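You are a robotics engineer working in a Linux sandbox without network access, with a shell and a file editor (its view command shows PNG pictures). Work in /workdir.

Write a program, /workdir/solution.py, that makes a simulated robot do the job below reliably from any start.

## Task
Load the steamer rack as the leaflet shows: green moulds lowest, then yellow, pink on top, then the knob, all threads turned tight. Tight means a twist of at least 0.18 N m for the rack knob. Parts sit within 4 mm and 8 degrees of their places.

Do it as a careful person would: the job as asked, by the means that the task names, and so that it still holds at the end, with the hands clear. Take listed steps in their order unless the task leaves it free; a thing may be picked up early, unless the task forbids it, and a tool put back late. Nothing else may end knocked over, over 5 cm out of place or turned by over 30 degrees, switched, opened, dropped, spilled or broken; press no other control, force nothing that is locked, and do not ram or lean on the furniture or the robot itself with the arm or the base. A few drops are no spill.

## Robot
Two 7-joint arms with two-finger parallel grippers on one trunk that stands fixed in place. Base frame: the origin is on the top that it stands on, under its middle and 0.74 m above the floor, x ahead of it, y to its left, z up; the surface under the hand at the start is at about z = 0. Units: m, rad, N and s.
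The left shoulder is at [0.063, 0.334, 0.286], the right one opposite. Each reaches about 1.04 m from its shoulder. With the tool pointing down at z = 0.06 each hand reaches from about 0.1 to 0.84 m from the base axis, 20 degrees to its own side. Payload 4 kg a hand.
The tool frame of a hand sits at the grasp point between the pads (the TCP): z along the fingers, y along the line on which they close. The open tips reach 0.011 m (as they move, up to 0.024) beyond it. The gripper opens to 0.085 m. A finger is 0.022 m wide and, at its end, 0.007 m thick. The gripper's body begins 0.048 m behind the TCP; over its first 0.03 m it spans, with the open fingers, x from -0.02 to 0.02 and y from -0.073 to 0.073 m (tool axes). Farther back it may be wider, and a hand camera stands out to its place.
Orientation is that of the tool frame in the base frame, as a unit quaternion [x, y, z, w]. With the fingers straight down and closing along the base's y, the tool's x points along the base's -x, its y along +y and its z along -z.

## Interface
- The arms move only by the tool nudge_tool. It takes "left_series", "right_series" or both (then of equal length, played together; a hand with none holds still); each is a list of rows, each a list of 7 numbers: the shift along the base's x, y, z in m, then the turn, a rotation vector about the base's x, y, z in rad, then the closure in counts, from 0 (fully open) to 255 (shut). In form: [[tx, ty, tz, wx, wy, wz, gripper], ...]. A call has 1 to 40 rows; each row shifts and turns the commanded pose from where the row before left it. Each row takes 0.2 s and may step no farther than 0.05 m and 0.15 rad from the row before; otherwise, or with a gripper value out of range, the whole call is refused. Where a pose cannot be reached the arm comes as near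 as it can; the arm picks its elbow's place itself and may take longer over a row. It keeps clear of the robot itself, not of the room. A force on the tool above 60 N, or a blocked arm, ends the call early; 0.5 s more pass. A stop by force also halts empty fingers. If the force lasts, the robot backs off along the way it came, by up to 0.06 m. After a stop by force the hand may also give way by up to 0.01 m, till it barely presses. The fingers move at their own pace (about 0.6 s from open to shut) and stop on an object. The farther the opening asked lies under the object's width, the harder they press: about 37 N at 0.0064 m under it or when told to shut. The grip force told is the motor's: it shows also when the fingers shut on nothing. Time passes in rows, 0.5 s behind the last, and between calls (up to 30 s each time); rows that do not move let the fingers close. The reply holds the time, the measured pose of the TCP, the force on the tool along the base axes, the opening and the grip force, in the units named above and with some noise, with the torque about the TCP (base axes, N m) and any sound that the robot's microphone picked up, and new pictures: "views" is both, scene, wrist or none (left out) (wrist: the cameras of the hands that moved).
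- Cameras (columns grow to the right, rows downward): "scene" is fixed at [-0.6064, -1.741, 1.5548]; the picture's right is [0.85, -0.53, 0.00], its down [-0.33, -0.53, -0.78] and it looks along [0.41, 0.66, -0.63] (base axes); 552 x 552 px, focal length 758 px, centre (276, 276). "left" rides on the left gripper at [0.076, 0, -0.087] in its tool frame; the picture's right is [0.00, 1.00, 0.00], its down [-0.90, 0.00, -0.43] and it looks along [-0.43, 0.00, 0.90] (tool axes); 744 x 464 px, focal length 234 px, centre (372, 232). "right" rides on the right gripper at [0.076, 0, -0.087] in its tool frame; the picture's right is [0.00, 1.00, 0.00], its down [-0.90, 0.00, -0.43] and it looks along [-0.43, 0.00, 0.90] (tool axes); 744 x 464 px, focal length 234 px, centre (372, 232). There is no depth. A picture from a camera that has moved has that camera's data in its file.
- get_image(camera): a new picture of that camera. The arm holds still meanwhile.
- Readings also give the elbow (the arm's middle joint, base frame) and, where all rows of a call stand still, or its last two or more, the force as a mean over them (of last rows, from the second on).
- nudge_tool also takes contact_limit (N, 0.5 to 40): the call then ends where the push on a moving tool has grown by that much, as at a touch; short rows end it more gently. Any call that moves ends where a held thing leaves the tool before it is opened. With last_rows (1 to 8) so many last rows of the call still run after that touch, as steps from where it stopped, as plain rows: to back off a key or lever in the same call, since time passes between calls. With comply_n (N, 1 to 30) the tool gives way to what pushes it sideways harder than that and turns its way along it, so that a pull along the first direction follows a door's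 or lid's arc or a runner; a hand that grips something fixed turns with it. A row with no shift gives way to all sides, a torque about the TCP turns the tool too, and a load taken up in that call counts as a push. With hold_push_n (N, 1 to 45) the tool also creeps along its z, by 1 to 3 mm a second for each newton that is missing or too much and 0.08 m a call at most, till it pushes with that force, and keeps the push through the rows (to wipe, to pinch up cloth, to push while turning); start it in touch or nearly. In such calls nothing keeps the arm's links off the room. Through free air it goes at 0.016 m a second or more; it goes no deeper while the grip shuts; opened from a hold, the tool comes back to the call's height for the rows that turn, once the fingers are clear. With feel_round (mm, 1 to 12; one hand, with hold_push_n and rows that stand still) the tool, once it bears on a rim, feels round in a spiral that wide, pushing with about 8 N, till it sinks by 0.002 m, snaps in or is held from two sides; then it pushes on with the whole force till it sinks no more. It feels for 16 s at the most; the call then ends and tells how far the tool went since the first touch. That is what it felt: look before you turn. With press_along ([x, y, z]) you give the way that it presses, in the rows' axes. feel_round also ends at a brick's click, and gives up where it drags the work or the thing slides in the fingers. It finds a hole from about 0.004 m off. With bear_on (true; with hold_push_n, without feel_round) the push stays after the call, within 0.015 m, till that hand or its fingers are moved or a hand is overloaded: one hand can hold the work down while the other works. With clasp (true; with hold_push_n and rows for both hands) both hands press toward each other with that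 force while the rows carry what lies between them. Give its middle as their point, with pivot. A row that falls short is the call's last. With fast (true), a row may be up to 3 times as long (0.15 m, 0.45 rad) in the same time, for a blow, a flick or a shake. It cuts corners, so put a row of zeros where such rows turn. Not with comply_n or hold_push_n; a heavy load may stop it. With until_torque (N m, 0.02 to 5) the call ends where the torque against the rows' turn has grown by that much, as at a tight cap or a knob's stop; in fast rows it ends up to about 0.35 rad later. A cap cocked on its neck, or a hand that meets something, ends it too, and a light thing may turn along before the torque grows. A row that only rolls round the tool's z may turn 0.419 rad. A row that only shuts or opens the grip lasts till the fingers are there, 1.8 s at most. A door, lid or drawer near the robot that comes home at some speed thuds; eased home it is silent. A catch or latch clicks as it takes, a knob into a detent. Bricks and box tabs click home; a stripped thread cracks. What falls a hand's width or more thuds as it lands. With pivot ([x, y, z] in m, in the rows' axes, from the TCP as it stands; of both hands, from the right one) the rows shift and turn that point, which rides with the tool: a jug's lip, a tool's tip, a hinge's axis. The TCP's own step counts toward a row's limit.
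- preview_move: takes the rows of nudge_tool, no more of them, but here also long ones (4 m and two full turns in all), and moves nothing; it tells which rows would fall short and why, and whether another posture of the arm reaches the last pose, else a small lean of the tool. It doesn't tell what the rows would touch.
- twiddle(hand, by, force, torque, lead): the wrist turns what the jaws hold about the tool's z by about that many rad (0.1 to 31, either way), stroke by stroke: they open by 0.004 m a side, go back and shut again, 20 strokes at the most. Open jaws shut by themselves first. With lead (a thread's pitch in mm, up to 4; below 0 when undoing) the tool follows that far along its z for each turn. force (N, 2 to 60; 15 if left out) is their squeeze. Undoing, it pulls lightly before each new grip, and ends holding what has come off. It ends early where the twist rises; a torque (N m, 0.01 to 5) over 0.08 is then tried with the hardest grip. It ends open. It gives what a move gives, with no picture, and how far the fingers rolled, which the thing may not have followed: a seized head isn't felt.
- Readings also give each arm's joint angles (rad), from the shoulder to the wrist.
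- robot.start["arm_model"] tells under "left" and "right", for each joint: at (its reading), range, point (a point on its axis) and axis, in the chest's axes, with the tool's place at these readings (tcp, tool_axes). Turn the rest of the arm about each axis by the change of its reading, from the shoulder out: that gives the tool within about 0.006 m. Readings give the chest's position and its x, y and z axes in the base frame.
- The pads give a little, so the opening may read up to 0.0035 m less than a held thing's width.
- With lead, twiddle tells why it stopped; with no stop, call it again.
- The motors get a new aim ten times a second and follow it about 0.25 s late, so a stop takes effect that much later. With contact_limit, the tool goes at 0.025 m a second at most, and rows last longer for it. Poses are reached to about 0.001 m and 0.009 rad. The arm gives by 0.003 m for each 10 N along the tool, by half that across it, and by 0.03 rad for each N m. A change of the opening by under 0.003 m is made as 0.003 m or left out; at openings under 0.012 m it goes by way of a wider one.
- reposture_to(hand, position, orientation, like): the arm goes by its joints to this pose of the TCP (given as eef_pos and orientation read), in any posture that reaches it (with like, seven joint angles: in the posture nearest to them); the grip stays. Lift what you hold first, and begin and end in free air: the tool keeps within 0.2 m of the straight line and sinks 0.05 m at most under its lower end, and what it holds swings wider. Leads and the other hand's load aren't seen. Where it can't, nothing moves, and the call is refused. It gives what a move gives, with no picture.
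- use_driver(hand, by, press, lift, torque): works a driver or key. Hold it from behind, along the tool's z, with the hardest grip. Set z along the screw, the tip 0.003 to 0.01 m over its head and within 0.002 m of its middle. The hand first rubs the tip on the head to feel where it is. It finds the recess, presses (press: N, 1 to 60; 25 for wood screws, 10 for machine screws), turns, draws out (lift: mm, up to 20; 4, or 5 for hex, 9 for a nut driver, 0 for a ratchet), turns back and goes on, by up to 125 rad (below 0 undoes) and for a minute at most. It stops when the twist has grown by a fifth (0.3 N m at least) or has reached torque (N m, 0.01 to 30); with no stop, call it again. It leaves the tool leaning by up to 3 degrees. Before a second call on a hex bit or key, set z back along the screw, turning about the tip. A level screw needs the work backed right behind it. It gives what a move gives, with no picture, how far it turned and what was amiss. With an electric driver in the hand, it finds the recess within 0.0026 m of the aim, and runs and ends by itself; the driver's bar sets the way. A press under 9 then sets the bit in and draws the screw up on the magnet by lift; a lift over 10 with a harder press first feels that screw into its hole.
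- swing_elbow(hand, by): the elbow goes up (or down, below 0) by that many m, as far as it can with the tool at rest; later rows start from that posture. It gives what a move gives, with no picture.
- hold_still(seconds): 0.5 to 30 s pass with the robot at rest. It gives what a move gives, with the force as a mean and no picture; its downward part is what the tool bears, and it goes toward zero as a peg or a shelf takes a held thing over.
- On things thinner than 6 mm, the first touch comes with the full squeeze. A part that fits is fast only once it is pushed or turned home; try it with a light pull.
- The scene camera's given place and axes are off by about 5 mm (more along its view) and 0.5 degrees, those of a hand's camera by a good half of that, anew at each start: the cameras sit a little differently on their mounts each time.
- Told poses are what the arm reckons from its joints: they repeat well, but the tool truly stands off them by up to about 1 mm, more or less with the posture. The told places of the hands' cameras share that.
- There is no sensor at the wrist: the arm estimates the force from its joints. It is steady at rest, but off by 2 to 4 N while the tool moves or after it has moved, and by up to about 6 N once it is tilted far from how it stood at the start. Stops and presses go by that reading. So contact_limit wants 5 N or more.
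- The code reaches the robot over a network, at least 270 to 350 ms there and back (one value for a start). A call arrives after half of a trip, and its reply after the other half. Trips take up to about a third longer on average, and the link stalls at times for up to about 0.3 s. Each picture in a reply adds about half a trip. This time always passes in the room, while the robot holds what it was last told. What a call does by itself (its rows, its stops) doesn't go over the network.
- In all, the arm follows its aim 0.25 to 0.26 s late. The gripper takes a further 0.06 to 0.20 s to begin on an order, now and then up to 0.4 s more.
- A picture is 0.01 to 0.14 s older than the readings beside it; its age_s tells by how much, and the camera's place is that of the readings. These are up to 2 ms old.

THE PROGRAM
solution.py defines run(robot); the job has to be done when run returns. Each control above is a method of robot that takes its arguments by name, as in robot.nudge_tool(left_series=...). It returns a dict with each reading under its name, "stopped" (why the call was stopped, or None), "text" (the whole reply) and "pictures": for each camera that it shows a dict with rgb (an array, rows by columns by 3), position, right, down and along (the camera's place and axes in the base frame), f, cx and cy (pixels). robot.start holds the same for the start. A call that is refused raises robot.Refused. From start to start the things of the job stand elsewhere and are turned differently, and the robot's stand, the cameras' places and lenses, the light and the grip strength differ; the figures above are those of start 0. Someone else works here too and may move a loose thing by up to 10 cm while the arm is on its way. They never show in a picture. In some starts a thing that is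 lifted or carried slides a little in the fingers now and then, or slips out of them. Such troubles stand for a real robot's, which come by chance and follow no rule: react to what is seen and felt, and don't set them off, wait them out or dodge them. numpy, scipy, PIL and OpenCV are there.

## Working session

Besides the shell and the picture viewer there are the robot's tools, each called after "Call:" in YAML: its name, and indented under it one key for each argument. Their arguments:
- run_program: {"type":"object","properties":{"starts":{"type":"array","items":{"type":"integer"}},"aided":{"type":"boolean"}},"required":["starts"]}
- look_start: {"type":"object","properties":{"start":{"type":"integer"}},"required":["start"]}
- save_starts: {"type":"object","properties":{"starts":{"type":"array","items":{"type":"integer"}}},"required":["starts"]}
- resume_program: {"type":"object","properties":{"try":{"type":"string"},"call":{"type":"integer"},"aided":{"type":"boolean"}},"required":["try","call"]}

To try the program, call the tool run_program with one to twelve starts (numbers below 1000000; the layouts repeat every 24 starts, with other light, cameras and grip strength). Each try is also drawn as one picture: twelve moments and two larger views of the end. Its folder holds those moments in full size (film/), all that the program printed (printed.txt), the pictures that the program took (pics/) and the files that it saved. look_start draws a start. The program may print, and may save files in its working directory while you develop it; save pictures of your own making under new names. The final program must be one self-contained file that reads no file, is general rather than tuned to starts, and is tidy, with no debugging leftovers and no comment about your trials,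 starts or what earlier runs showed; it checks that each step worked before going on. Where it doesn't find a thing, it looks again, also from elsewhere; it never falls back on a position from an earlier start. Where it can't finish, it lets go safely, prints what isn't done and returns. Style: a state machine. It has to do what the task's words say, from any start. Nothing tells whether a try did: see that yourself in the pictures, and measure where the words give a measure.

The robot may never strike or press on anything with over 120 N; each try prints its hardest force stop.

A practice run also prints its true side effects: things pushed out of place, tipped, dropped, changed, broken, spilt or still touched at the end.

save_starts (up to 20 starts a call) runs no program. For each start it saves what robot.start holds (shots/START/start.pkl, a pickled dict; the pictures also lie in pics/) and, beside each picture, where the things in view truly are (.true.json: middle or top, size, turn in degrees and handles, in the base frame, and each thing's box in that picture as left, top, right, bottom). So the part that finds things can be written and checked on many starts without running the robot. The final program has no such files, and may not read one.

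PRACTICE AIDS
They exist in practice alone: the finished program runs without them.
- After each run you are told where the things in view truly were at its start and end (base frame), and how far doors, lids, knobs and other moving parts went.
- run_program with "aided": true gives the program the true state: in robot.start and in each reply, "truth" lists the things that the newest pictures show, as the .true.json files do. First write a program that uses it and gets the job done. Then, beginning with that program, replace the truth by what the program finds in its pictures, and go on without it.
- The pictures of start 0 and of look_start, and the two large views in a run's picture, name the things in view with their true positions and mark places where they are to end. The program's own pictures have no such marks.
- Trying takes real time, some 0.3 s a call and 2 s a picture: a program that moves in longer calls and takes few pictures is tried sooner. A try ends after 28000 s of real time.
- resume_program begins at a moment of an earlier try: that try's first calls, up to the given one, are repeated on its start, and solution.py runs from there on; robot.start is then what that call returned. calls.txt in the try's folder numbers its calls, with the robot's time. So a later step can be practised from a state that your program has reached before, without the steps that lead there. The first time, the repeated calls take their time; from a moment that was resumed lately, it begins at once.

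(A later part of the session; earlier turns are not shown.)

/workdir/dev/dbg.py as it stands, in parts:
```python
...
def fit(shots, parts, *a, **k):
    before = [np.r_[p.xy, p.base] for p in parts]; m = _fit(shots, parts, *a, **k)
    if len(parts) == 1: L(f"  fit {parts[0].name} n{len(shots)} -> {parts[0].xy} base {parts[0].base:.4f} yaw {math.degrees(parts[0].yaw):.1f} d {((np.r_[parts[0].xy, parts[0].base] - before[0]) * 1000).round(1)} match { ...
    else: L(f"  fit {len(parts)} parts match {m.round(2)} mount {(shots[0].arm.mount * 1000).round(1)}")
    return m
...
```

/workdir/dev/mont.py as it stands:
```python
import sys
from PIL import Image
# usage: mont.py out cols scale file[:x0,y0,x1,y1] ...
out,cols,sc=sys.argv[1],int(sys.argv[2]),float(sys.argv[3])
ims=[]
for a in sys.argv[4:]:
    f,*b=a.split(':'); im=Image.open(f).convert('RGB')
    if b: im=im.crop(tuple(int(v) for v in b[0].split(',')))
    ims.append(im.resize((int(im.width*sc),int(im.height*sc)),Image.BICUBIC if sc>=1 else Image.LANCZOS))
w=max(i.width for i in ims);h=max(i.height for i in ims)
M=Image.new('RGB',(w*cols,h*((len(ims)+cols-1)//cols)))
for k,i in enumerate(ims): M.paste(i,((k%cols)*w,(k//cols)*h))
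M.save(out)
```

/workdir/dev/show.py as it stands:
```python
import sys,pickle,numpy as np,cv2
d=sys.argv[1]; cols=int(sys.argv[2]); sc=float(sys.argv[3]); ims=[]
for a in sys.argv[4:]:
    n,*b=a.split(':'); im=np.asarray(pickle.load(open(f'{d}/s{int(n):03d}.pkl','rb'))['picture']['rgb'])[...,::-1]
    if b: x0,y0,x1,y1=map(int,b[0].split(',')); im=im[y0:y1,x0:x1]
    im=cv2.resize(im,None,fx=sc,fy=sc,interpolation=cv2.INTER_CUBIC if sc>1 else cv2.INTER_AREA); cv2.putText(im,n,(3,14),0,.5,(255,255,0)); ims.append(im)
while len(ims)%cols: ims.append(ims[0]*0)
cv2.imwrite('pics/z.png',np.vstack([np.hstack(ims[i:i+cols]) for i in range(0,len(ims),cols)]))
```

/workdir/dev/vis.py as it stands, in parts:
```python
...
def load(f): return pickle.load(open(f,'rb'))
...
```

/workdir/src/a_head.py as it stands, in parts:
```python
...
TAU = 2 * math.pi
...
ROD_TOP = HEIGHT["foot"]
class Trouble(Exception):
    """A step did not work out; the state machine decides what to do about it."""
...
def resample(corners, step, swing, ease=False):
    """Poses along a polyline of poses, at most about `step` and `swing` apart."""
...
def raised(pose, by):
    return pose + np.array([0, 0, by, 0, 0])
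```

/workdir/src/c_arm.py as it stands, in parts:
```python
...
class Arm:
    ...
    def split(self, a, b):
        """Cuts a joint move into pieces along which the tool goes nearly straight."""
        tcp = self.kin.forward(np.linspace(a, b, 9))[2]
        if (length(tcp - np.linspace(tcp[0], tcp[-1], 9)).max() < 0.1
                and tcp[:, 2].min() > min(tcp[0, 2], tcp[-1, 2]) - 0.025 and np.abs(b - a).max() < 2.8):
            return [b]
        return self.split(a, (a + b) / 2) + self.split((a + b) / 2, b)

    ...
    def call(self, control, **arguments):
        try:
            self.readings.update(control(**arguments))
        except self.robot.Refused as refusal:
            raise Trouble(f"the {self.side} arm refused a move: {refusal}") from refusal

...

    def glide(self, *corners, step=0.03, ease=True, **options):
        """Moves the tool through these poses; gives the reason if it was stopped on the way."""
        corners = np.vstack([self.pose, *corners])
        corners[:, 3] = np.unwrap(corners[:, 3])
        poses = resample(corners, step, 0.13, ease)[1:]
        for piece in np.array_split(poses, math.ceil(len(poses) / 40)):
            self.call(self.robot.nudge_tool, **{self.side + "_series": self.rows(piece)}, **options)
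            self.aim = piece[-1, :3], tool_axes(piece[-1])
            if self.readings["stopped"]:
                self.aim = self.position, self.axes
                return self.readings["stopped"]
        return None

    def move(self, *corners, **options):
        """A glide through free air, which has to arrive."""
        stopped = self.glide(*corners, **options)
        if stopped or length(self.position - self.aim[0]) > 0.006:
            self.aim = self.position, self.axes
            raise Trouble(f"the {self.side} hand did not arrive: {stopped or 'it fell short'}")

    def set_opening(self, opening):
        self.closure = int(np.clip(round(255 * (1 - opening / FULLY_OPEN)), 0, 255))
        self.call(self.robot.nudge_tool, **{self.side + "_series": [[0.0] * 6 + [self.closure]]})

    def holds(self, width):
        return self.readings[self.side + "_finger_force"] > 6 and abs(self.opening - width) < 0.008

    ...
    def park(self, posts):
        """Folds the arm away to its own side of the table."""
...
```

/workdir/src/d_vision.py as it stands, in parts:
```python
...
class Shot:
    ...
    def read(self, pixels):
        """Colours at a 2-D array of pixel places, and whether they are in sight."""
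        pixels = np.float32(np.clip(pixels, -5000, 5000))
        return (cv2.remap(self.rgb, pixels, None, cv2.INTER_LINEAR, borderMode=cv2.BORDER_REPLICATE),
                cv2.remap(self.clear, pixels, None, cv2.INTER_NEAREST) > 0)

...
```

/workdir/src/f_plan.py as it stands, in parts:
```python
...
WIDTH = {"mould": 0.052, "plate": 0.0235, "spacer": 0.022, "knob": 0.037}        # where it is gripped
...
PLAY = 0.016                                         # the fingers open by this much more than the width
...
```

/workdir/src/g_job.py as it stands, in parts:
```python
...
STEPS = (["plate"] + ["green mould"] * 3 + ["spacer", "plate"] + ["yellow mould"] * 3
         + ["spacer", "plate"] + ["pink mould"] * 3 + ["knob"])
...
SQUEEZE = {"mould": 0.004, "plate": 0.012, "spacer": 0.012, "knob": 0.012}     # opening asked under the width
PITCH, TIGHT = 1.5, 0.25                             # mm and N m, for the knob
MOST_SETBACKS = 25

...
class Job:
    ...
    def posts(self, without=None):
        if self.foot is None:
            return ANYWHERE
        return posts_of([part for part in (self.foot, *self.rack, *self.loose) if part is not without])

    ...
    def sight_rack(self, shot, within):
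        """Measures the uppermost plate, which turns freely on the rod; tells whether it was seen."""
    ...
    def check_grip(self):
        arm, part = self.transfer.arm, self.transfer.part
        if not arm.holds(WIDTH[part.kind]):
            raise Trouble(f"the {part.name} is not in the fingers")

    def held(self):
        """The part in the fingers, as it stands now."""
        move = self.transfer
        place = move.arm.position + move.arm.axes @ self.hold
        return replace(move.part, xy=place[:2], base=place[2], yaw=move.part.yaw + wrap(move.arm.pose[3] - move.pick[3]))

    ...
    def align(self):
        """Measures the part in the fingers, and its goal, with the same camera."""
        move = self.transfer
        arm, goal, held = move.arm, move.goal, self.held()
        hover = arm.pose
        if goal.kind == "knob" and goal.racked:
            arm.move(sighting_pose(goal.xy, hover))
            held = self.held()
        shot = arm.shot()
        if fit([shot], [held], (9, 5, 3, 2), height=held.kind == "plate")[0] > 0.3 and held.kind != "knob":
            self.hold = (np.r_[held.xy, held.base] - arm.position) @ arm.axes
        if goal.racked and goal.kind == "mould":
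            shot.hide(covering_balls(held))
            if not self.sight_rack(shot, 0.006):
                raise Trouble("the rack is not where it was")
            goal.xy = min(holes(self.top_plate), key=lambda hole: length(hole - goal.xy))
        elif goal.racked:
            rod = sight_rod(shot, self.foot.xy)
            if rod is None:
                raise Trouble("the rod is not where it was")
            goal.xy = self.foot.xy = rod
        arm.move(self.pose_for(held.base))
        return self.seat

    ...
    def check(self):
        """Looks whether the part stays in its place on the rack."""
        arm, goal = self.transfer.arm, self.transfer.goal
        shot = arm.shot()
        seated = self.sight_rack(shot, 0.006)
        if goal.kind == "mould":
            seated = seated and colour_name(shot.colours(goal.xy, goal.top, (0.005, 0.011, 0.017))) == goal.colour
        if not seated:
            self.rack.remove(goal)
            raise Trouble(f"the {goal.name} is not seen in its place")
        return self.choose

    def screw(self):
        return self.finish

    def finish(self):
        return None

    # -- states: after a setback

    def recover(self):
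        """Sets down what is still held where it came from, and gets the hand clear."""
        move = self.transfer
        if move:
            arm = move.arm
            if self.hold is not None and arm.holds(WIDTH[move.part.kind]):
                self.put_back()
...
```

```bash
cd /workdir; cut -c1-420 runs/011_start7/log.txt | grep -v "other {}" | sed -n '/== choose/,$p' | grep -v "^left_\(ori\|joint\|elbow\)\|^right_\|^chest\|^truth"; rm -f pics/z.png; python3 dev/show.py runs/011_start7 2 0.9 7 8 9 12
```

```text
== choose (rack 0)
  plan left knob [0.4634 0.1653] -> [ 0.4558 -0.0089] az 135->120 tilt 0 ease 0.53 cpu 0.3
== approach (rack 0)
  #20 t54.9 l 1 {} pos [0.2631 0.2496 0.2657] F [-0.4  1.9 -0.1] M [-0.33, -0.23, -0.08] open 0.0533 grip 0.0 stop None 
  #23 shot s007 left
    truth near rack: [('stefo', [0.456, -0.01, 0.081], -51.0, 0)]
  fit knob n1 -> [0.4628 0.1662] base 0.0041 yaw -0.0 d [-0.5  0.9  2.1] match [0.83]
  fit knob n4 -> [0.4628 0.1662] base 0.0042 yaw -0.0 d [-0.  -0.1  0.1] match [0.75]
  fit knob n1 -> [0.4628 0.1663] base 0.0040 yaw -0.0 d [0.  0.1 0. ] match [0.73]
== grasp (rack 0)
  #24 t63.1 l 5 {} pos [0.4632 0.166  0.0769] F [-1.2  0.   0.1] M [-0.11, -0.17, 0.14] open 0.0533 grip 0.0 stop None 
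  #25 t64.9 l 2 {'contact_limit': 8} pos [0.4626 0.1665 0.0519] F [-1.   0.2  1.4] M [-0.08, -0.01, 0.04] open 0.0533 grip 0.0 stop None 
  #26 t66.4 l 1 {} pos [0.4626 0.167  0.0521] F [-1.1  0.4  1.2] M [-0.13, -0.02, 0.06] open 0.0374 grip 35.8 stop None 
== carry (rack 0)
  #27 t67.8 l 3 {} pos [0.4631 0.166  0.0625] F [-0.8  0.   1.7] M [-0.03, -0.03, -0.02] open 0.0374 grip 36.0 stop None 
  #28 t71.6 l 15 {} pos [ 0.4561 -0.0089  0.2349] F [-1.1  0.8  0.3] M [-0.07, -0.27, 0.08] open 0.0374 grip 35.9 stop None 
== align (rack 0)
  #29 t73.3 l 4 {} pos [0.4173 0.0563 0.2351] F [0.9 1.  0.1] M [-0.32, 0.08, 0.0] open 0.0374 grip 35.5 stop None 
  #30 shot s008 left
    truth near rack: [('stefo', [0.456, -0.01, 0.081], -51.0, 0), ('rackn', [0.418, 0.054, 0.207], -105.0, 0)]
  fit knob n1 -> [0.4175 0.056 ] base 0.1870 yaw -15.0 d [0.3 0.5 0. ] match [0.81]
  rod [ 0.4554 -0.0079] [-0.4  1. ]
  #31 t75.5 l 4 {} pos [ 0.4561 -0.0068  0.2351] F [-0.4  1.1  0.1] M [-0.22, 0.0, -0.02] open 0.0374 grip 36.3 stop None 
== seat (rack 0)
  #32 t77.1 l 1 {'contact_limit': 8} pos [ 0.4547 -0.0062  0.2156] F [-0.4  0.1 -0.7] M [-0.07, -0.28, -0.05] open 0.0374 grip 36.2 stop None 
  #33 t78.9 l 2 {'contact_limit': 8} pos [ 0.455  -0.0074  0.2031] F [-1.2  0.6  1. ] M [-0.03, -0.17, 0.02] open 0.0374 grip 36.4 stop stopped in row 2 (left hand): the force on the tool changed by as much as was asked; the commanded pose now lies on the row's line, as far along as the tool got ["stopped in row 2 (left hand): the force on the tool changed by as much as was asked; the commanded pose now lies on the r
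held Part(kind='knob', xy=array([ 0.4549, -0.0081]), base=np.float64(0.15499879560251226), yaw=np.float64(-0.2573553966726611), colour='', views=[<<run_path>.Shot object at 0x7fab72dbd940>, <<run_path>.Shot object at 0x7fab6238e5d0>, <<run_path>.Shot object at 0x7fab6238e710>, <<run_path>.Shot object at 0x7fab62404640>, <<run_path>.Shot object at 0x7fab62404770>, <<run_path>.Shot object at 0x7fab629816d0>])
  #34 shot s009 left
    truth near rack: [('stefo', [0.456, -0.01, 0.081], -51.0, 0), ('rackn', [0.456, -0.01, 0.175], -105.0, 0)]
# 35 t: 102.4
left_eef_pos: [0.4559, -0.0101, 0.2013]
left_contact_force: [-0.5, -0.1, -0.2]
left_mean force: [-0.53, 0.05, -0.1]
left_moment: [-0.11, 0.04, -0.18]
left_opening: 0.0551
left_finger_force: 0.1
fingers rolled: 6.283
strokes: 3
  #36 shot s010 left
    truth near rack: [('stefo', [0.455, -0.01, 0.081], -51.0, 0), ('rackn', [0.455, -0.01, 0.173], -105.0, 0)]
# 37 t: 136.1
left_eef_pos: [0.456, -0.0097, 0.2]
left_contact_force: [-1.1, -0.6, -0.1]
left_mean force: [-1.07, -0.67, 0.12]
left_moment: [0.11, -0.16, -0.01]
left_opening: 0.0551
left_finger_force: 0.1
fingers rolled: 6.283
strokes: 4
  #38 shot s011 left
    truth near rack: [('stefo', [0.455, -0.01, 0.081], -51.0, 0), ('rackn', [0.455, -0.01, 0.172], -105.0, 0)]
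# 39 t: 170.9
left_eef_pos: [0.4557, -0.0088, 0.1996]
left_contact_force: [-0.6, 0.5, 0.0]
left_mean force: [-0.62, 0.41, -0.03]
left_moment: [-0.24, -0.11, 0.07]
left_opening: 0.0551
left_finger_force: 0.0
fingers rolled: 6.283
strokes: 4
  #40 shot s012 left
    truth near rack: [('stefo', [0.455, -0.009, 0.081], -52.0, 0), ('rackn', [0.455, -0.009, 0.17], -105.0, 0)]
```

View /workdir/pics/z.png

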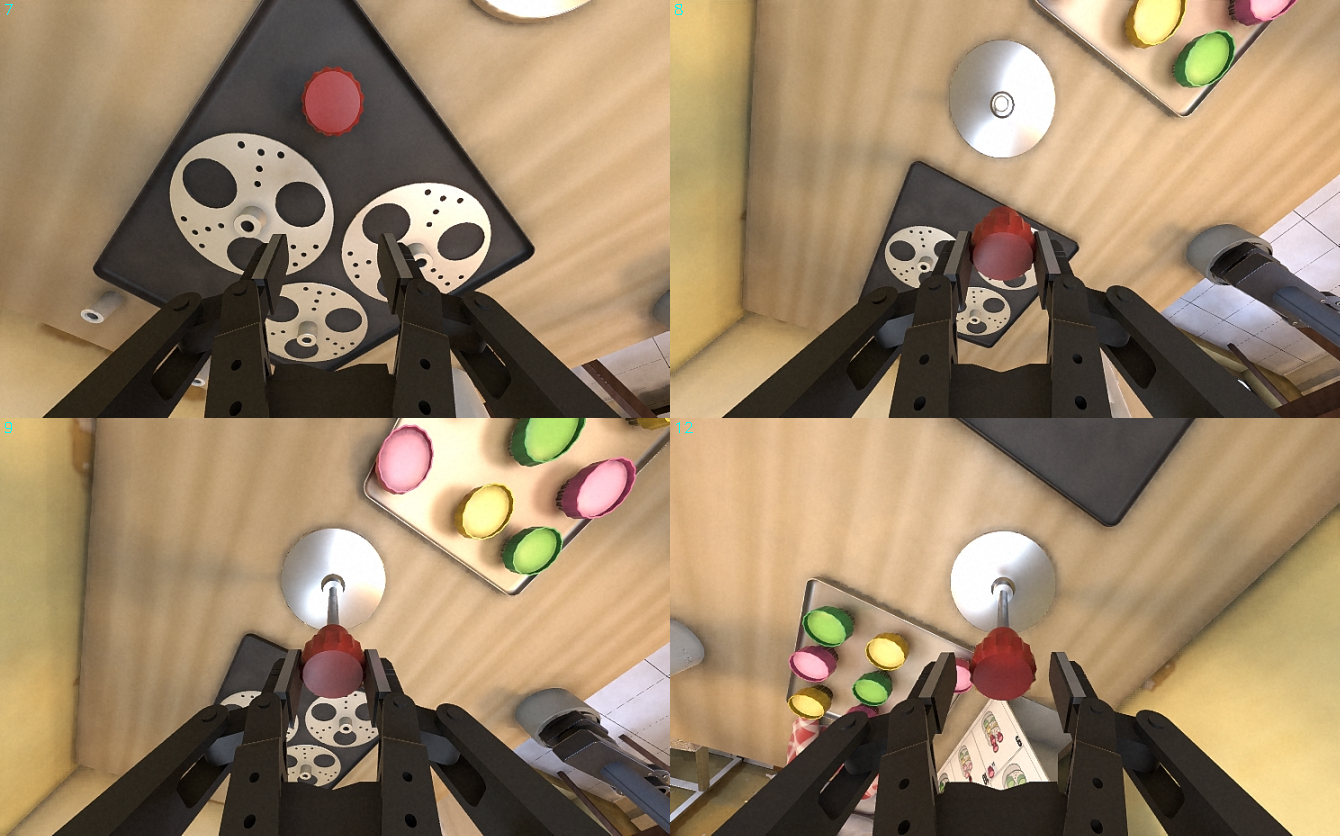

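```bash
cd /workdir; cut -c1-200 runs/011_start7/log.txt | sed -n '1,/== choose/p'; python3 - <<'E'
import pickle
for d in ('010','011'):
  for n in range(1,8):
    v=pickle.load(open(f'/workdir/runs/{d}_start7/s{n:03d}.pkl','rb')); print(d,n,v['readings']['t'],[t['centre'] for t in v['truth'] if 'foot' in t['name']])
E
cat runs/011_start7/printed.txt; tail -8 runs/011_start7/calls.txt | cut -c1-200
```

```text
== survey (rack 0)
  #1 t4.5 l other {} pos [0.4239 0.0078 0.2068] F [ 0.2  0.8 -0.5] M [-0.15, 0.05, -0.14] open 0.0853 grip 0.0 stop None 
  #2 t7.9 l other {} pos [0.5656 0.0615 0.2476] F [ 0.8  1.3 -1.3] M [-0.28, 0.04, -0.28] open 0.0853 grip 0.1 stop None 
  #3 t11.7 l other {} pos [0.3943 0.2071 0.2544] F [-0.3  0.2  0.7] M [0.04, -0.08, -0.1] open 0.0853 grip 0.0 stop None 
  #4 t13.8 l other {} pos [0.2398 0.3004 0.22  ] F [0.3 1.  0.8] M [-0.05, -0.04, 0.02] open 0.0853 grip 0.1 stop None 
  #5 t16.7 r other {} pos [ 0.3764 -0.0398  0.2546] F [ 0.  -0.7  0.5] M [0.15, -0.19, -0.06] open 0.0853 grip 0.1 stop None 
  #6 shot s001 right
  #7 t20.8 r other {} pos [ 0.326  -0.2196  0.2213] F [-0.4  0.2  0.2] M [0.08, -0.15, 0.01] open 0.0853 grip 0.1 stop None 
  #8 t23.2 r other {} pos [ 0.3    -0.2068  0.2549] F [ 1.2  0.8 -0.3] M [-0.02, 0.09, 0.05] open 0.0853 grip 0.0 stop None 
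  #9 shot s002 right
  #10 t28.3 r other {} pos [ 0.2331 -0.4498  0.2656] F [ 0.2  0.6 -1.3] M [-0.04, -0.04, 0.12] open 0.0853 grip 0.0 stop None 
  #11 shot s003 right
  #12 t31.7 r other {} pos [-0.0007 -0.5798  0.2202] F [-0.2  0.2 -1.6] M [0.07, -0.13, -0.08] open 0.0853 grip 0.0 stop None 
  #13 t35.7 l other {} pos [0.447  0.22   0.2354] F [-0.9  0.1  0.2] M [-0.07, -0.26, 0.1] open 0.0853 grip 0.0 stop None 
  #14 shot s004 left
  #15 t41.0 l other {} pos [0.4465 0.1263 0.2223] F [-1.3  0.4  0.1] M [-0.17, -0.11, -0.04] open 0.0853 grip 0.0 stop None 
  #16 t45.3 l other {} pos [ 0.3199 -0.0032  0.2544] F [1.1 1.6 0. ] M [-0.15, 0.03, -0.05] open 0.0853 grip 0.1 stop None 
  #17 shot s005 left
  #18 t50.2 l other {} pos [0.2629 0.2497 0.2656] F [-0.3  1.7 -0.2] M [-0.29, -0.23, -0.06] open 0.0853 grip 0.0 stop None 
  #19 shot s006 left
  fit 13 parts match [0.93 0.81 0.87 0.82 0.96 0.81 0.79 0.9  0.86 0.84 0.47 0.72 0.84] mount [ 3.4 -0.4 -1.7 -2.3  3.1  3.9]
  fit knob n3 -> [0.4636 0.1678] base 0.0020 yaw 0.0 d [1.  5.2 0. ] match [0.76]
  fit spacer n3 -> [0.3584 0.5414] base 0.0020 yaw 0.0 d [0. 0. 0.] match [0.]
  fit spacer n3 -> [0.4999 0.4992] base 0.0020 yaw 0.0 d [0. 0. 0.] match [0.]
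  fit 4 parts match [0.93 0.94 0.92 0.81] mount [ 1.1  0.2  4.8 -3.   0.2  4.4]
  fit knob n3 -> [0.4634 0.1653] base 0.0020 yaw -0.0 d [-0.3 -2.5  0. ] match [0.6]
  fit spacer n3 -> [0.3566 0.5355] base 0.0020 yaw 0.0 d [-1.8 -5.9  0. ] match [0.83]
  fit spacer n3 -> [0.5025 0.4963] base 0.0020 yaw 0.0 d [ 2.5 -2.9  0. ] match [0.93]
  parts [('foot', [0.4558, -0.0089]), ('plate', [0.3075, 0.2037]), ('green mould', [0.3578, -0.2393]), ('green mould', [0.2796, -0.161]), ('yellow mould', [0.3576, -0.161]), ('plate', [0.4486, 0.2859]
== choose (rack 0)
010 1 16.6 [[0.404, 0.001, 0.081]]
010 2 23.2 [[0.404, 0.001, 0.081]]
010 3 28.4 [[0.404, 0.001, 0.081]]
010 4 35.6 [[0.404, 0.001, 0.081]]
010 5 44.9 [[0.404, 0.001, 0.081]]
010 6 49.7 [[0.404, 0.001, 0.081]]
010 7 66.6 [[0.404, 0.001, 0.081]]
011 1 16.7 [[0.456, -0.01, 0.081]]
011 2 23.2 [[0.456, -0.01, 0.081]]
011 3 28.3 [[0.456, -0.01, 0.081]]
011 4 35.7 [[0.456, -0.01, 0.081]]
011 5 45.3 [[0.456, -0.01, 0.081]]
011 6 50.2 [[0.456, -0.01, 0.081]]
011 7 60.3 [[0.456, -0.01, 0.081]]
33 78.9 s nudge_tool
34 79.4 s get_image
35 102.4 s twiddle
36 102.8 s get_image
37 136.1 s twiddle
38 136.4 s get_image
39 170.9 s twiddle
40 171.2 s get_image
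```

```bash
cd /workdir; cut -c1-160 runs/010_start7/log.txt | head -7; ls runs/011_start7/film; rm -f pics/z.png; python3 dev/mont.py pics/z.png 3 1.6 runs/011_start7/film/00_*:130,110,410,390 runs/011_start7/film/01_*:130,110,410,390 runs/011_start7/film/02_*:130,110,410,390 2>&1 | tail -1; ls pics/z.png || python3 dev/mont.py pics/z.png 3 1.6 $(for f in $(ls runs/011_start7/film/0[012]_*); do echo $f:130,110,410,390; done)
```

```text
== survey (rack 0)
  #1 t4.3 l other {} pos [0.4236 0.0085 0.2066] F [ 0.3  1.4 -0.6] M [-0.13, 0.08, -0.12] open 0.0853 grip 0.0 stop None 
  #2 t7.8 l other {} pos [0.5656 0.0621 0.2477] F [ 0.7  1.5 -1.3] M [-0.22, 0.01, -0.28] open 0.0853 grip 0.1 stop None 
  #3 t11.6 l other {} pos [0.3945 0.2074 0.2553] F [-1.3  0.6  0.3] M [0.04, -0.23, -0.07] open 0.0853 grip 0.0 stop None 
  #4 t13.7 l other {} pos [0.2401 0.3005 0.2195] F [-0.3  0.6  0.1] M [0.05, -0.1, -0.05] open 0.0853 grip 0.1 stop None 
  #5 t16.6 r other {} pos [ 0.3763 -0.0396  0.2544] F [-0.3 -0.3 -0.1] M [0.14, -0.15, -0.01] open 0.0853 grip 0.1 stop None 
  #6 shot s001 right
00_0s.png
01_8s.png
02_21s.png
03_28s.png
04_36s.png
05_50s.png
06_58s.png
07_72s.png
08_77s.png
09_102s.png
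10_171s.png
11_171s.png
FileNotFoundError: [Errno 2] No such file or directory: 'runs/011_start7/film/00_*'ls: cannot access 'pics/z.png': No such file or directory
```

View /workdir/pics/z.png

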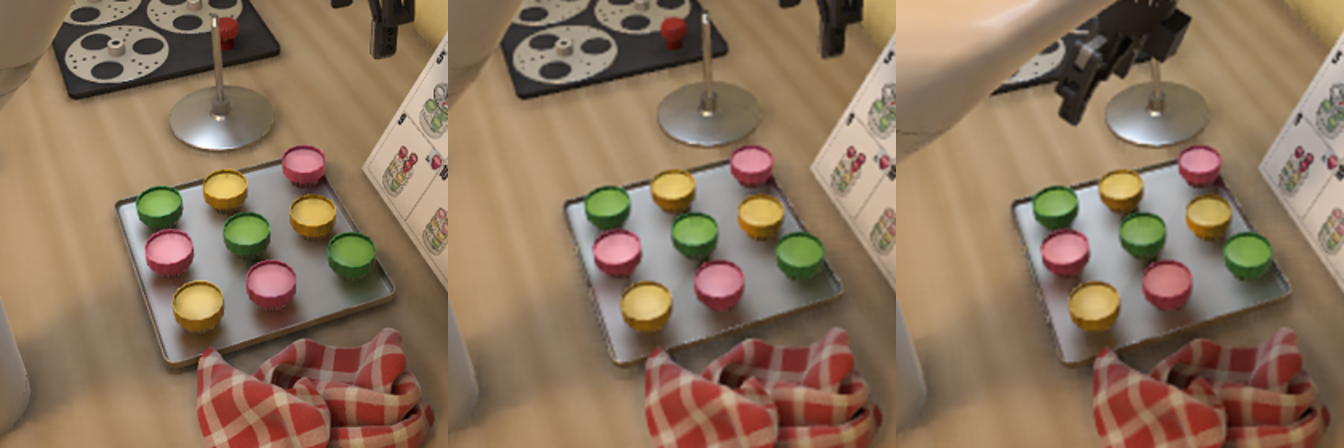

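```bash
cd /workdir; cat > solution.py <<'E'
def run(robot):
    for k in range(2):
        r = robot.twiddle(hand="left", by=31, lead=1.5, torque=0.25)
        print("\n".join(l for l in r["text"].split("\n") if not l.startswith(("right", "chest", "truth"))))
        print({k: v for k, v in r.items() if not k.startswith(("right", "chest", "truth", "text", "left_"))})
        p = robot.get_image(camera="left")
        print([t for t in p["truth"] if "rack" in t["name"]])
        if r["stopped"]: break
E
```

```text
(no output)
```

Call:
resume_program:
  try: "011_start7"
  call: 40
  aided: true

```text
start 7: the program ran to its end; ended at 276 s after 4 calls; force stops 0; side effects: none; picture: runs/012_start7/film.png
truly, at the start (base frame, m): steamer rack foot middle [0.404, 0.001, 0.081], turned -52.0 degrees; steamer plate middle [0.308, 0.367, 0.014], turned -90.0 degrees; green cake mould middle [0.358, -0.24, 0.021], turned -90.0 degrees; green cake mould middle [0.28, -0.162, 0.021], turned -90.0 degrees; green cake mould middle [0.452, -0.311, 0.021], turned 166.0 degrees; rack spacer middle [0.358, 0.537, 0.013], turned -117.0 degrees; steamer plate middle [0.308, 0.203, 0.014], turned -90.0 degrees; yellow cake mould middle [0.28, -0.318, 0.021], turned -90.0 degrees; yellow cake mould middle [0.358, -0.162, 0.021], turned -90.0 degrees; yellow cake mould middle [0.436, -0.24, 0.021], turned -90.0 degrees; rack spacer middle [0.504, 0.497, 0.013], turned -67.0 degrees; steamer plate middle [0.449, 0.285, 0.014], turned -90.0 degrees; pink cake mould middle [0.272, -0.235, 0.021], turned -7.0 degrees; pink cake mould middle [0.358, -0.318, 0.021], turned -90.0 degrees; pink cake mould middle [0.459, -0.154, 0.021], turned -38.0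 degrees; rack knob middle [0.463, 0.165, 0.024], turned -90.0 degrees
truly, at the end (base frame, m): steamer rack foot middle [0.455, -0.008, 0.081], turned -64.0 degrees; steamer plate middle [0.308, 0.367, 0.014], turned -90.0 degrees; green cake mould middle [0.358, -0.24, 0.021], turned -90.0 degrees; green cake mould middle [0.28, -0.162, 0.021], turned -90.0 degrees; green cake mould middle [0.452, -0.311, 0.021], turned 166.0 degrees; rack spacer middle [0.358, 0.537, 0.013], turned -117.0 degrees; steamer plate middle [0.308, 0.203, 0.014], turned -90.0 degrees; yellow cake mould middle [0.28, -0.318, 0.021], turned -90.0 degrees; yellow cake mould middle [0.358, -0.162, 0.021], turned -90.0 degrees; yellow cake mould middle [0.436, -0.24, 0.021], turned -90.0 degrees; rack spacer middle [0.504, 0.497, 0.013], turned -67.0 degrees; steamer plate middle [0.449, 0.285, 0.014], turned -90.0 degrees; pink cake mould middle [0.272, -0.235, 0.021], turned -7.0 degrees; pink cake mould middle [0.358, -0.318, 0.021], turned -90.0 degrees; pink cake mould middle [0.459, -0.154, 0.021], turned -38.0 degrees; rack knob middle [0.455, -0.008, 0.166], turned -117.0 degrees
t: 236.5
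left_eef_pos: [0.456, -0.0085, 0.1963]
left_orientation: [0.996, -0.088, 0.0, -0.003]
left_contact_force: [-0.9, 1.4, 1.1]
left_mean force: [-0.79, 1.5, 1.33]
left_moment: [-0.19, -0.08, 0.1]
left_opening: 0.0551
left_finger_force: 0.1
left_joint angles: [0.801, 0.592, 0.155, 1.405, 3.053, -1.154, 2.683]
left_elbow: [0.228, 0.1648, 0.634]
fingers rolled: 14.835
strokes: 6
{'stopped': None, 't': 236.5, 'fingers rolled': 14.835, 'strokes': 6, 'pictures': {}}
[{'name': 'steamer rack foot', 'centre': [0.456, -0.009, 0.081], 'size': [0.14, 0.14, 0.162], 'yaw': -52.0, 'tilt': 0, 'foot_top_z': [0.0, 0.162]}, {'name': 'rack spacer', 'centre': [0.358, 0.537, 0.013], 'size': [0.022, 0.021, 0.026], 'yaw': -117.0, 'tilt': 0, 'foot_top_z': [0.0, 0.026]}, {'name': 'rack spacer', 'centre': [0.504, 0.497, 0.013], 'size': [0.022, 0.021, 0.026], 'yaw': -67.0, 'tilt': 0, 'foot_top_z': [0.0, 0.026]}, {'name': 'rack knob', 'centre': [0.456, -0.009, 0.167], 'size': [0.038, 0.038, 0.04], 'yaw': 125.0, 'tilt': 0, 'foot_top_z': [0.147, 0.187]}]
t: 275.8
left_eef_pos: [0.4558, -0.0086, 0.1953]
left_orientation: [0.1, 0.995, 0.012, 0.0]
left_contact_force: [-0.9, 1.9, -0.5]
left_mean force: [-0.87, 1.88, -0.55]
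left_moment: [-0.06, -0.24, 0.15]
left_opening: 0.0554
left_finger_force: 0.0
left_joint angles: [1.194, 0.71, 0.864, 1.412, 2.62, -1.271, -0.096]
left_elbow: [0.169, 0.074, 0.6011]
fingers rolled: 4.014
strokes: 4
stopped: the twist at the wrist rose to the torque asked for
{'stopped': 'the twist at the wrist rose to the torque asked for', 't': 275.8, 'fingers rolled': 4.014, 'strokes': 4, 'pictures': {}}
[{'name': 'steamer rack foot', 'centre': [0.455, -0.008, 0.081], 'size': [0.14, 0.14, 0.162], 'yaw': -64.0, 'tilt': 0, 'foot_top_z': [0.0, 0.162]}, {'name': 'rack spacer', 'centre': [0.504, 0.497, 0.013], 'size': [0.022, 0.021, 0.026], 'yaw': -67.0, 'tilt': 0, 'foot_top_z': [0.0, 0.026]}, {'name': 'rack knob', 'centre': [0.455, -0.008, 0.166], 'size': [0.038, 0.038, 0.04], 'yaw': -117.0, 'tilt': 0, 'foot_top_z': [0.146, 0.186]}]
```

```bash
cd /workdir; tail -5 runs/012_start7/calls.txt; cat > solution.py <<'E'
def run(robot):
    def show(tag, r):
        p = robot.get_image(camera="left")
        print(tag, r["t"], r["left_eef_pos"], "F", r["left_contact_force"], "M", r["left_moment"], r["left_opening"], r["left_finger_force"], "q7", r["left_joint angles"][6], r["stopped"], [l for l in r["text"].split("\n") if not l.startswith(("right", "chest", "truth", "left_", "t:", "left joints"))],
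              [(t["centre"], t["yaw"]) for t in p["truth"] if t["name"] in ("rack knob", "steamer rack foot")])
    r = robot.nudge_tool(left_series=[[0, 0, 0, 0, 0, 0.3, 90]] * 3 + [[0, 0, 0, 0, 0, -0.1, 90]] * 1 + [[0, 0, 0, 0, 0, 0, 90]] * 2); show("back", r)
    r = robot.nudge_tool(left_series=[[0, 0, 0, 0, 0, 0, 255]]); show("shut", r)
    r = robot.nudge_tool(left_series=[[0, 0, 0, 0, 0, 0, 255]] * 5, hold_push_n=20); show("push", r)
    for tq in (0.2, 0.3, 0.4, 0.6, 0.8):
        r = robot.nudge_tool(left_series=[[0, 0, 0, 0, 0, -0.02, 255]] * 20, hold_push_n=20, until_torque=tq); show(f"turn {tq}", r)
        r = robot.hold_still(seconds=0.5); show("still", r)
        r = robot.nudge_tool(left_series=[[0, 0, 0, 0, 0, 0, 90]]); show("open", r)
        r = robot.nudge_tool(left_series=[[0, 0, 0, 0, 0, 0, 255]])
E
```

```text
40 171.2 s get_image
41 236.5 s twiddle
42 236.8 s get_image
43 275.8 s twiddle
44 276.1 s get_image
```

Call:
resume_program:
  try: "012_start7"
  call: 44
  aided: true

```text
start 7: the program ran to its end; ended at 327 s after 41 calls; force stops 0; side effects: steam knob is still touched; picture: runs/013_start7/film.png
truly, at the start (base frame, m): steamer rack foot middle [0.404, 0.001, 0.081], turned -52.0 degrees; steamer plate middle [0.308, 0.367, 0.014], turned -90.0 degrees; green cake mould middle [0.358, -0.24, 0.021], turned -90.0 degrees; green cake mould middle [0.28, -0.162, 0.021], turned -90.0 degrees; green cake mould middle [0.452, -0.311, 0.021], turned 166.0 degrees; rack spacer middle [0.358, 0.537, 0.013], turned -117.0 degrees; steamer plate middle [0.308, 0.203, 0.014], turned -90.0 degrees; yellow cake mould middle [0.28, -0.318, 0.021], turned -90.0 degrees; yellow cake mould middle [0.358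, -0.162, 0.021], turned -90.0 degrees; yellow cake mould middle [0.436, -0.24, 0.021], turned -90.0 degrees; rack spacer middle [0.504, 0.497, 0.013], turned -67.0 degrees; steamer plate middle [0.449, 0.285, 0.014], turned -90.0 degrees; pink cake mould middle [0.272, -0.235, 0.021], turned -7.0 degrees; pink cake mould middle [0.358, -0.318, 0.021], turned -90.0 degrees; pink cake mould middle [0.459, -0.154, 0.021], turned -38.0 degrees; rack knob middle [0.463, 0.165, 0.024], turned -90.0 degrees
truly, at the end (base frame, m): steamer rack foot middle [0.459, -0.008, 0.081], turned -69.0 degrees; steamer plate middle [0.308, 0.367, 0.014], turned -90.0 degrees; green cake mould middle [0.358, -0.24, 0.021], turned -90.0 degrees; green cake mould middle [0.28, -0.162, 0.021], turned -90.0 degrees; green cake mould middle [0.452, -0.311, 0.021], turned 166.0 degrees; rack spacer middle [0.358, 0.537, 0.013], turned -117.0 degrees; steamer plate middle [0.308, 0.203, 0.014], turned -90.0 degrees; yellow cake mould middle [0.28, -0.318, 0.021], turned -90.0 degrees; yellow cake mould middle [0.358, -0.162, 0.021], turned -90.0 degrees; yellow cake mould middle [0.436, -0.24, 0.021], turned -90.0 degrees; rack spacer middle [0.504, 0.497, 0.013], turned -67.0 degrees; steamer plate middle [0.449, 0.285, 0.014], turned -90.0 degrees; pink cake mould middle [0.272, -0.235, 0.021], turned -7.0 degrees; pink cake mould middle [0.358, -0.318, 0.021], turned -90.0 degrees; pink cake mould middle [0.459, -0.154, 0.021], turned -38.0 degrees; rack knob middle [0.459, -0.008, 0.166], turned -123.0 degrees
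e [] [([0.456, -0.008, 0.081], -64.0), ([0.456, -0.008, 0.166], -118.0)]
open 295.6 [0.4562, -0.0083, 0.1953] F [-0.8, 0.7, 0.6] M [-0.17, -0.08, 0.01] 0.0551 0.1 q7 -0.546 None [] [([0.456, -0.008, 0.081], -64.0), ([0.456, -0.008, 0.166], -118.0)]
turn 0.4 299.3 [0.4566, -0.008, 0.1954] F [-1.0, 1.1, 2.0] M [-0.25, -0.27, -0.13] 0.0374 35.6 q7 -0.543 stopped in row 3 (left hand): the torque grew by the amount asked; the commanded pose is now the measured one ['stopped in row 3 (left hand): the torque grew by the amount asked; the commanded pose is now the measured one'] [([0.456, -0.008, 0.081], -65.0), ([0.456, -0.008, 0.166], -118.0)]
still 301.3 [0.4566, -0.008, 0.1954] F [-1.0, 0.9, 1.5] M [-0.25, -0.21, -0.05] 0.0374 35.6 q7 -0.543 None [] [([0.456, -0.008, 0.081], -65.0), ([0.456, -0.008, 0.166], -118.0)]
open 302.9 [0.4566, -0.008, 0.1954] F [-1.1, 0.5, 1.3] M [-0.22, -0.21, -0.03] 0.0551 0.1 q7 -0.543 None [] [([0.456, -0.008, 0.081], -65.0), ([0.456, -0.008, 0.166], -118.0)]
turn 0.6 307.5 [0.458, -0.0075, 0.1954] F [-0.8, 1.3, 0.9] M [-0.29, -0.07, 0.01] 0.0374 35.4 q7 -0.497 stopped in row 4 (left hand): the torque grew by the amount asked; the commanded pose is now the measured one ['stopped in row 4 (left hand): the torque grew by the amount asked; the commanded pose is now the measured one'] [([0.457, -0.008, 0.081], -66.0), ([0.457, -0.008, 0.166], -120.0)]
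still 309.4 [0.458, -0.0075, 0.1954] F [-0.4, 1.2, 0.6] M [-0.29, -0.1, -0.01] 0.0374 35.7 q7 -0.497 None [] [([0.457, -0.008, 0.081], -66.0), ([0.457, -0.008, 0.166], -120.0)]
open 311.2 [0.458, -0.0075, 0.1954] F [-0.4, 1.3, 0.4] M [-0.29, -0.06, -0.02] 0.0551 0.1 q7 -0.497 None [] [([0.457, -0.008, 0.081], -66.0), ([0.457, -0.008, 0.166], -120.0)]
turn 0.8 320.7 [0.4594, -0.0074, 0.1917] F [0.1, 0.9, 0.4] M [-0.13, -0.11, 0.11] 0.0374 35.9 q7 -0.155 stopped in row 20 (left hand): the torque grew by the amount asked; the commanded pose is now the measured one ['stopped in row 20 (left hand): the torque grew by the amount asked; the commanded pose is now the measured one'] [([0.459, -0.008, 0.081], -69.0), ([0.459, -0.008, 0.166], -123.0)]
still 322.6 [0.4594, -0.0074, 0.1917] F [-0.4, 1.2, 0.3] M [-0.17, -0.12, 0.11] 0.0374 35.4 q7 -0.155 None [] [([0.459, -0.008, 0.081], -69.0), ([0.459, -0.008, 0.166], -123.0)]
open 324.5 [0.4594, -0.0074, 0.1916] F [-0.1, 0.6, 0.5] M [-0.11, -0.1, 0.11] 0.0551 0.1 q7 -0.155 None [] [([0.459, -0.008, 0.081], -69.0), ([0.459, -0.008, 0.166], -123.0)]
```

```bash
cd /workdir; head -12 runs/013_start7/printed.txt | cut -c1-400 | sed 's/\[.stopped in row[^]]*\]//'
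```

```text
back 278.3 [0.456, -0.0083, 0.1954] F [-0.7, -0.6, 1.0] M [-0.03, -0.16, 0.07] 0.0554 0.0 q7 -0.56 None [] [([0.455, -0.008, 0.081], -64.0), ([0.455, -0.008, 0.166], -117.0)]
shut 280.7 [0.4561, -0.0084, 0.1956] F [-0.8, -0.5, 1.1] M [-0.07, -0.16, 0.06] 0.0374 35.5 q7 -0.56 None [] [([0.455, -0.008, 0.081], -64.0), ([0.455, -0.008, 0.166], -117.0)]
push 283.0 [0.4562, -0.0084, 0.1955] F [-4.9, 1.1, 20.9] M [0.11, 0.03, 0.03] 0.0374 35.5 q7 -0.56 None [] [([0.455, -0.008, 0.081], -64.0), ([0.455, -0.008, 0.166], -117.0)]
turn 0.2 284.9 [0.4562, -0.0083, 0.1955] F [-1.0, 0.5, 0.9] M [-0.12, -0.11, -0.03] 0.0374 36.0 q7 -0.548 stopped in row 3 (left hand): the torque grew by the amount asked; the commanded pose is now the measured one  [([0.455, -0.008, 0.081], -64.0), ([0.455, -0.008, 0.166], -118.0)]
still 286.6 [0.4562, -0.0083, 0.1955] F [-1.0, 0.6, 0.7] M [-0.16, -0.14, -0.02] 0.0374 36.0 q7 -0.548 None [] [([0.455, -0.008, 0.081], -64.0), ([0.455, -0.008, 0.166], -118.0)]
open 288.4 [0.4562, -0.0084, 0.1955] F [-0.8, 0.3, 0.3] M [-0.12, -0.1, -0.02] 0.0551 0.1 q7 -0.548 None [] [([0.455, -0.008, 0.081], -64.0), ([0.455, -0.008, 0.166], -118.0)]
turn 0.3 292.1 [0.4563, -0.0082, 0.1953] F [0.0, 1.1, 0.8] M [-0.19, -0.05, -0.04] 0.0374 35.2 q7 -0.545 stopped in row 3 (left hand): the torque grew by the amount asked; the commanded pose is now the measured one  [([0.456, -0.008, 0.081], -64.0), ([0.456, -0.008, 0.166], -118.0)]
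still 293.9 [0.4563, -0.0082, 0.1953] F [0.2, 1.4, 0.1] M [-0.19, -0.07, -0.05] 0.0374 35.5 q7 -0.546 None [] [([0.456, -0.008, 0.081], -64.0), ([0.456, -0.008, 0.166], -118.0)]
open 295.6 [0.4562, -0.0083, 0.1953] F [-0.8, 0.7, 0.6] M [-0.17, -0.08, 0.01] 0.0551 0.1 q7 -0.546 None [] [([0.456, -0.008, 0.081], -64.0), ([0.456, -0.008, 0.166], -118.0)]
turn 0.4 299.3 [0.4566, -0.008, 0.1954] F [-1.0, 1.1, 2.0] M [-0.25, -0.27, -0.13] 0.0374 35.6 q7 -0.543 stopped in row 3 (left hand): the torque grew by the amount asked; the commanded pose is now the measured one  [([0.456, -0.008, 0.081], -65.0), ([0.456, -0.008, 0.166], -118.0)]
still 301.3 [0.4566, -0.008, 0.1954] F [-1.0, 0.9, 1.5] M [-0.25, -0.21, -0.05] 0.0374 35.6 q7 -0.543 None [] [([0.456, -0.008, 0.081], -65.0), ([0.456, -0.008, 0.166], -118.0)]
open 302.9 [0.4566, -0.008, 0.1954] F [-1.1, 0.5, 1.3] M [-0.22, -0.21, -0.03] 0.0551 0.1 q7 -0.543 None [] [([0.456, -0.008, 0.081], -65.0), ([0.456, -0.008, 0.166], -118.0)]
```

```bash
cd /workdir; export OMP_NUM_THREADS=1; python3 - <<'E'
p='src/c_arm.py'; s=open(p).read()
s=s.replace('def glide(self, *corners, step=0.03, ease=True, **options):','def glide(self, *corners, step=0.03, swing=0.13, **options):')
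s=s.replace('poses = resample(corners, step, 0.13, ease)[1:]','poses = resample(corners, step, swing, ease=True)[1:]')
s=s.replace('''    def holds(self, width):
''','''    def twiddle(self, by, lead):
        """Turns what is between the fingers clockwise; gives the reason if it ended early."""
        self.call(self.robot.twiddle, hand=self.side, by=by, lead=lead)
        self.aim = self.position, self.axes
        return self.readings["stopped"]

    def holds(self, width):
''')
open(p,'w').write(s)
p='src/g_job.py'; s=open(p).read()
s=s.replace('''PITCH, TIGHT = 1.5, 0.25                             # mm and N m, for the knob
''','''PITCH = 0.0015                                       # of the knob's thread
TIGHT = 0.45                                         # N m; the 0.18 asked for, with room for the reading's error
''')
s=s.replace('''        if goal.kind == "knob" and goal.racked:
            return self.screw
        if self.held().base > goal.base + 0.009:
            raise Trouble(f"the {goal.name} did not go down to its place: {stopped}")
        return self.release
''','''        screwed = threaded and goal.kind == "knob"
        if self.held().base > (ROD_TOP - 0.002 if screwed else goal.base + 0.009):
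            raise Trouble(f"the {goal.name} did not go down to its place: {stopped}")
        return self.screw if screwed else self.release
''')
a=s.index('    def screw(self):'); b=s.index('    # -- states: after a setback')
s=s[:a]+'''    # -- states: the knob

    def screw(self):
        """Runs the knob down the thread till it meets resistance."""
        arm, goal = self.transfer.arm, self.transfer.goal
        while not arm.twiddle(2 * TAU, 1000 * PITCH):
            if self.held().base < goal.base - 0.006:
                raise Trouble("the knob turns without getting tight")
        return self.tighten

    def tighten(self):
        """Turns the knob tight, pressing on it so that the rack's foot does not spin along."""
        arm, goal = self.transfer.arm, self.transfer.goal
        arm.set_opening(WIDTH["knob"] + PLAY)
        arm.move(turned(arm.pose, 0.3))
        arm.set_opening(0)
        self.check_grip()
        stopped = arm.glide(turned(arm.pose, -0.4), swing=0.018, hold_push_n=14, until_torque=TIGHT)
        if "torque" not in (stopped or ""):
            return self.screw
        if self.held().base > goal.base + 0.004:
            raise Trouble("the knob jams before it is down")
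        self.transfer.place = arm.pose
        return self.release

    def finish(self):
        for arm in self.arms.values():
            arm.park(self.posts())
        print("The rack is loaded and its knob is tight.")

'''+s[b:]
s=s.replace('''        seated = self.sight_rack(shot, 0.006)
        if goal.kind == "mould":''','''        seated = self.sight_rack(shot, 0.006)
        if goal.kind == "knob":
            seated = fit([shot], [replace(goal)], (5, 3, 2))[0] > 0.4
        if goal.kind == "mould":''')
s=s.replace('''            raise Trouble(f"the {goal.name} is not seen in its place")
        return self.choose
''','''            raise Trouble(f"the {goal.name} is not seen in its place")
        return self.choose if len(self.rack) < len(STEPS) else self.finish
''')
open(p,'w').write(s)
p='src/a_head.py'; s=open(p).read()
s=s.replace('''    return pose + np.array([0, 0, by, 0, 0])
''','''    return pose + np.array([0, 0, by, 0, 0])


def turned(pose, by):
    return pose + np.array([0, 0, 0, by, 0])
''')
open(p,'w').write(s)
E
grep -n "ease=" src/*.py; cat src/*.py dev/dbg.py > solution.py; python3 -c "import solution"; rm -f log.txt
```

```text
src/a_head.py:104:def resample(corners, step, swing, ease=False):
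src/c_arm.py:191:        poses = resample(corners, step, swing, ease=True)[1:]
```

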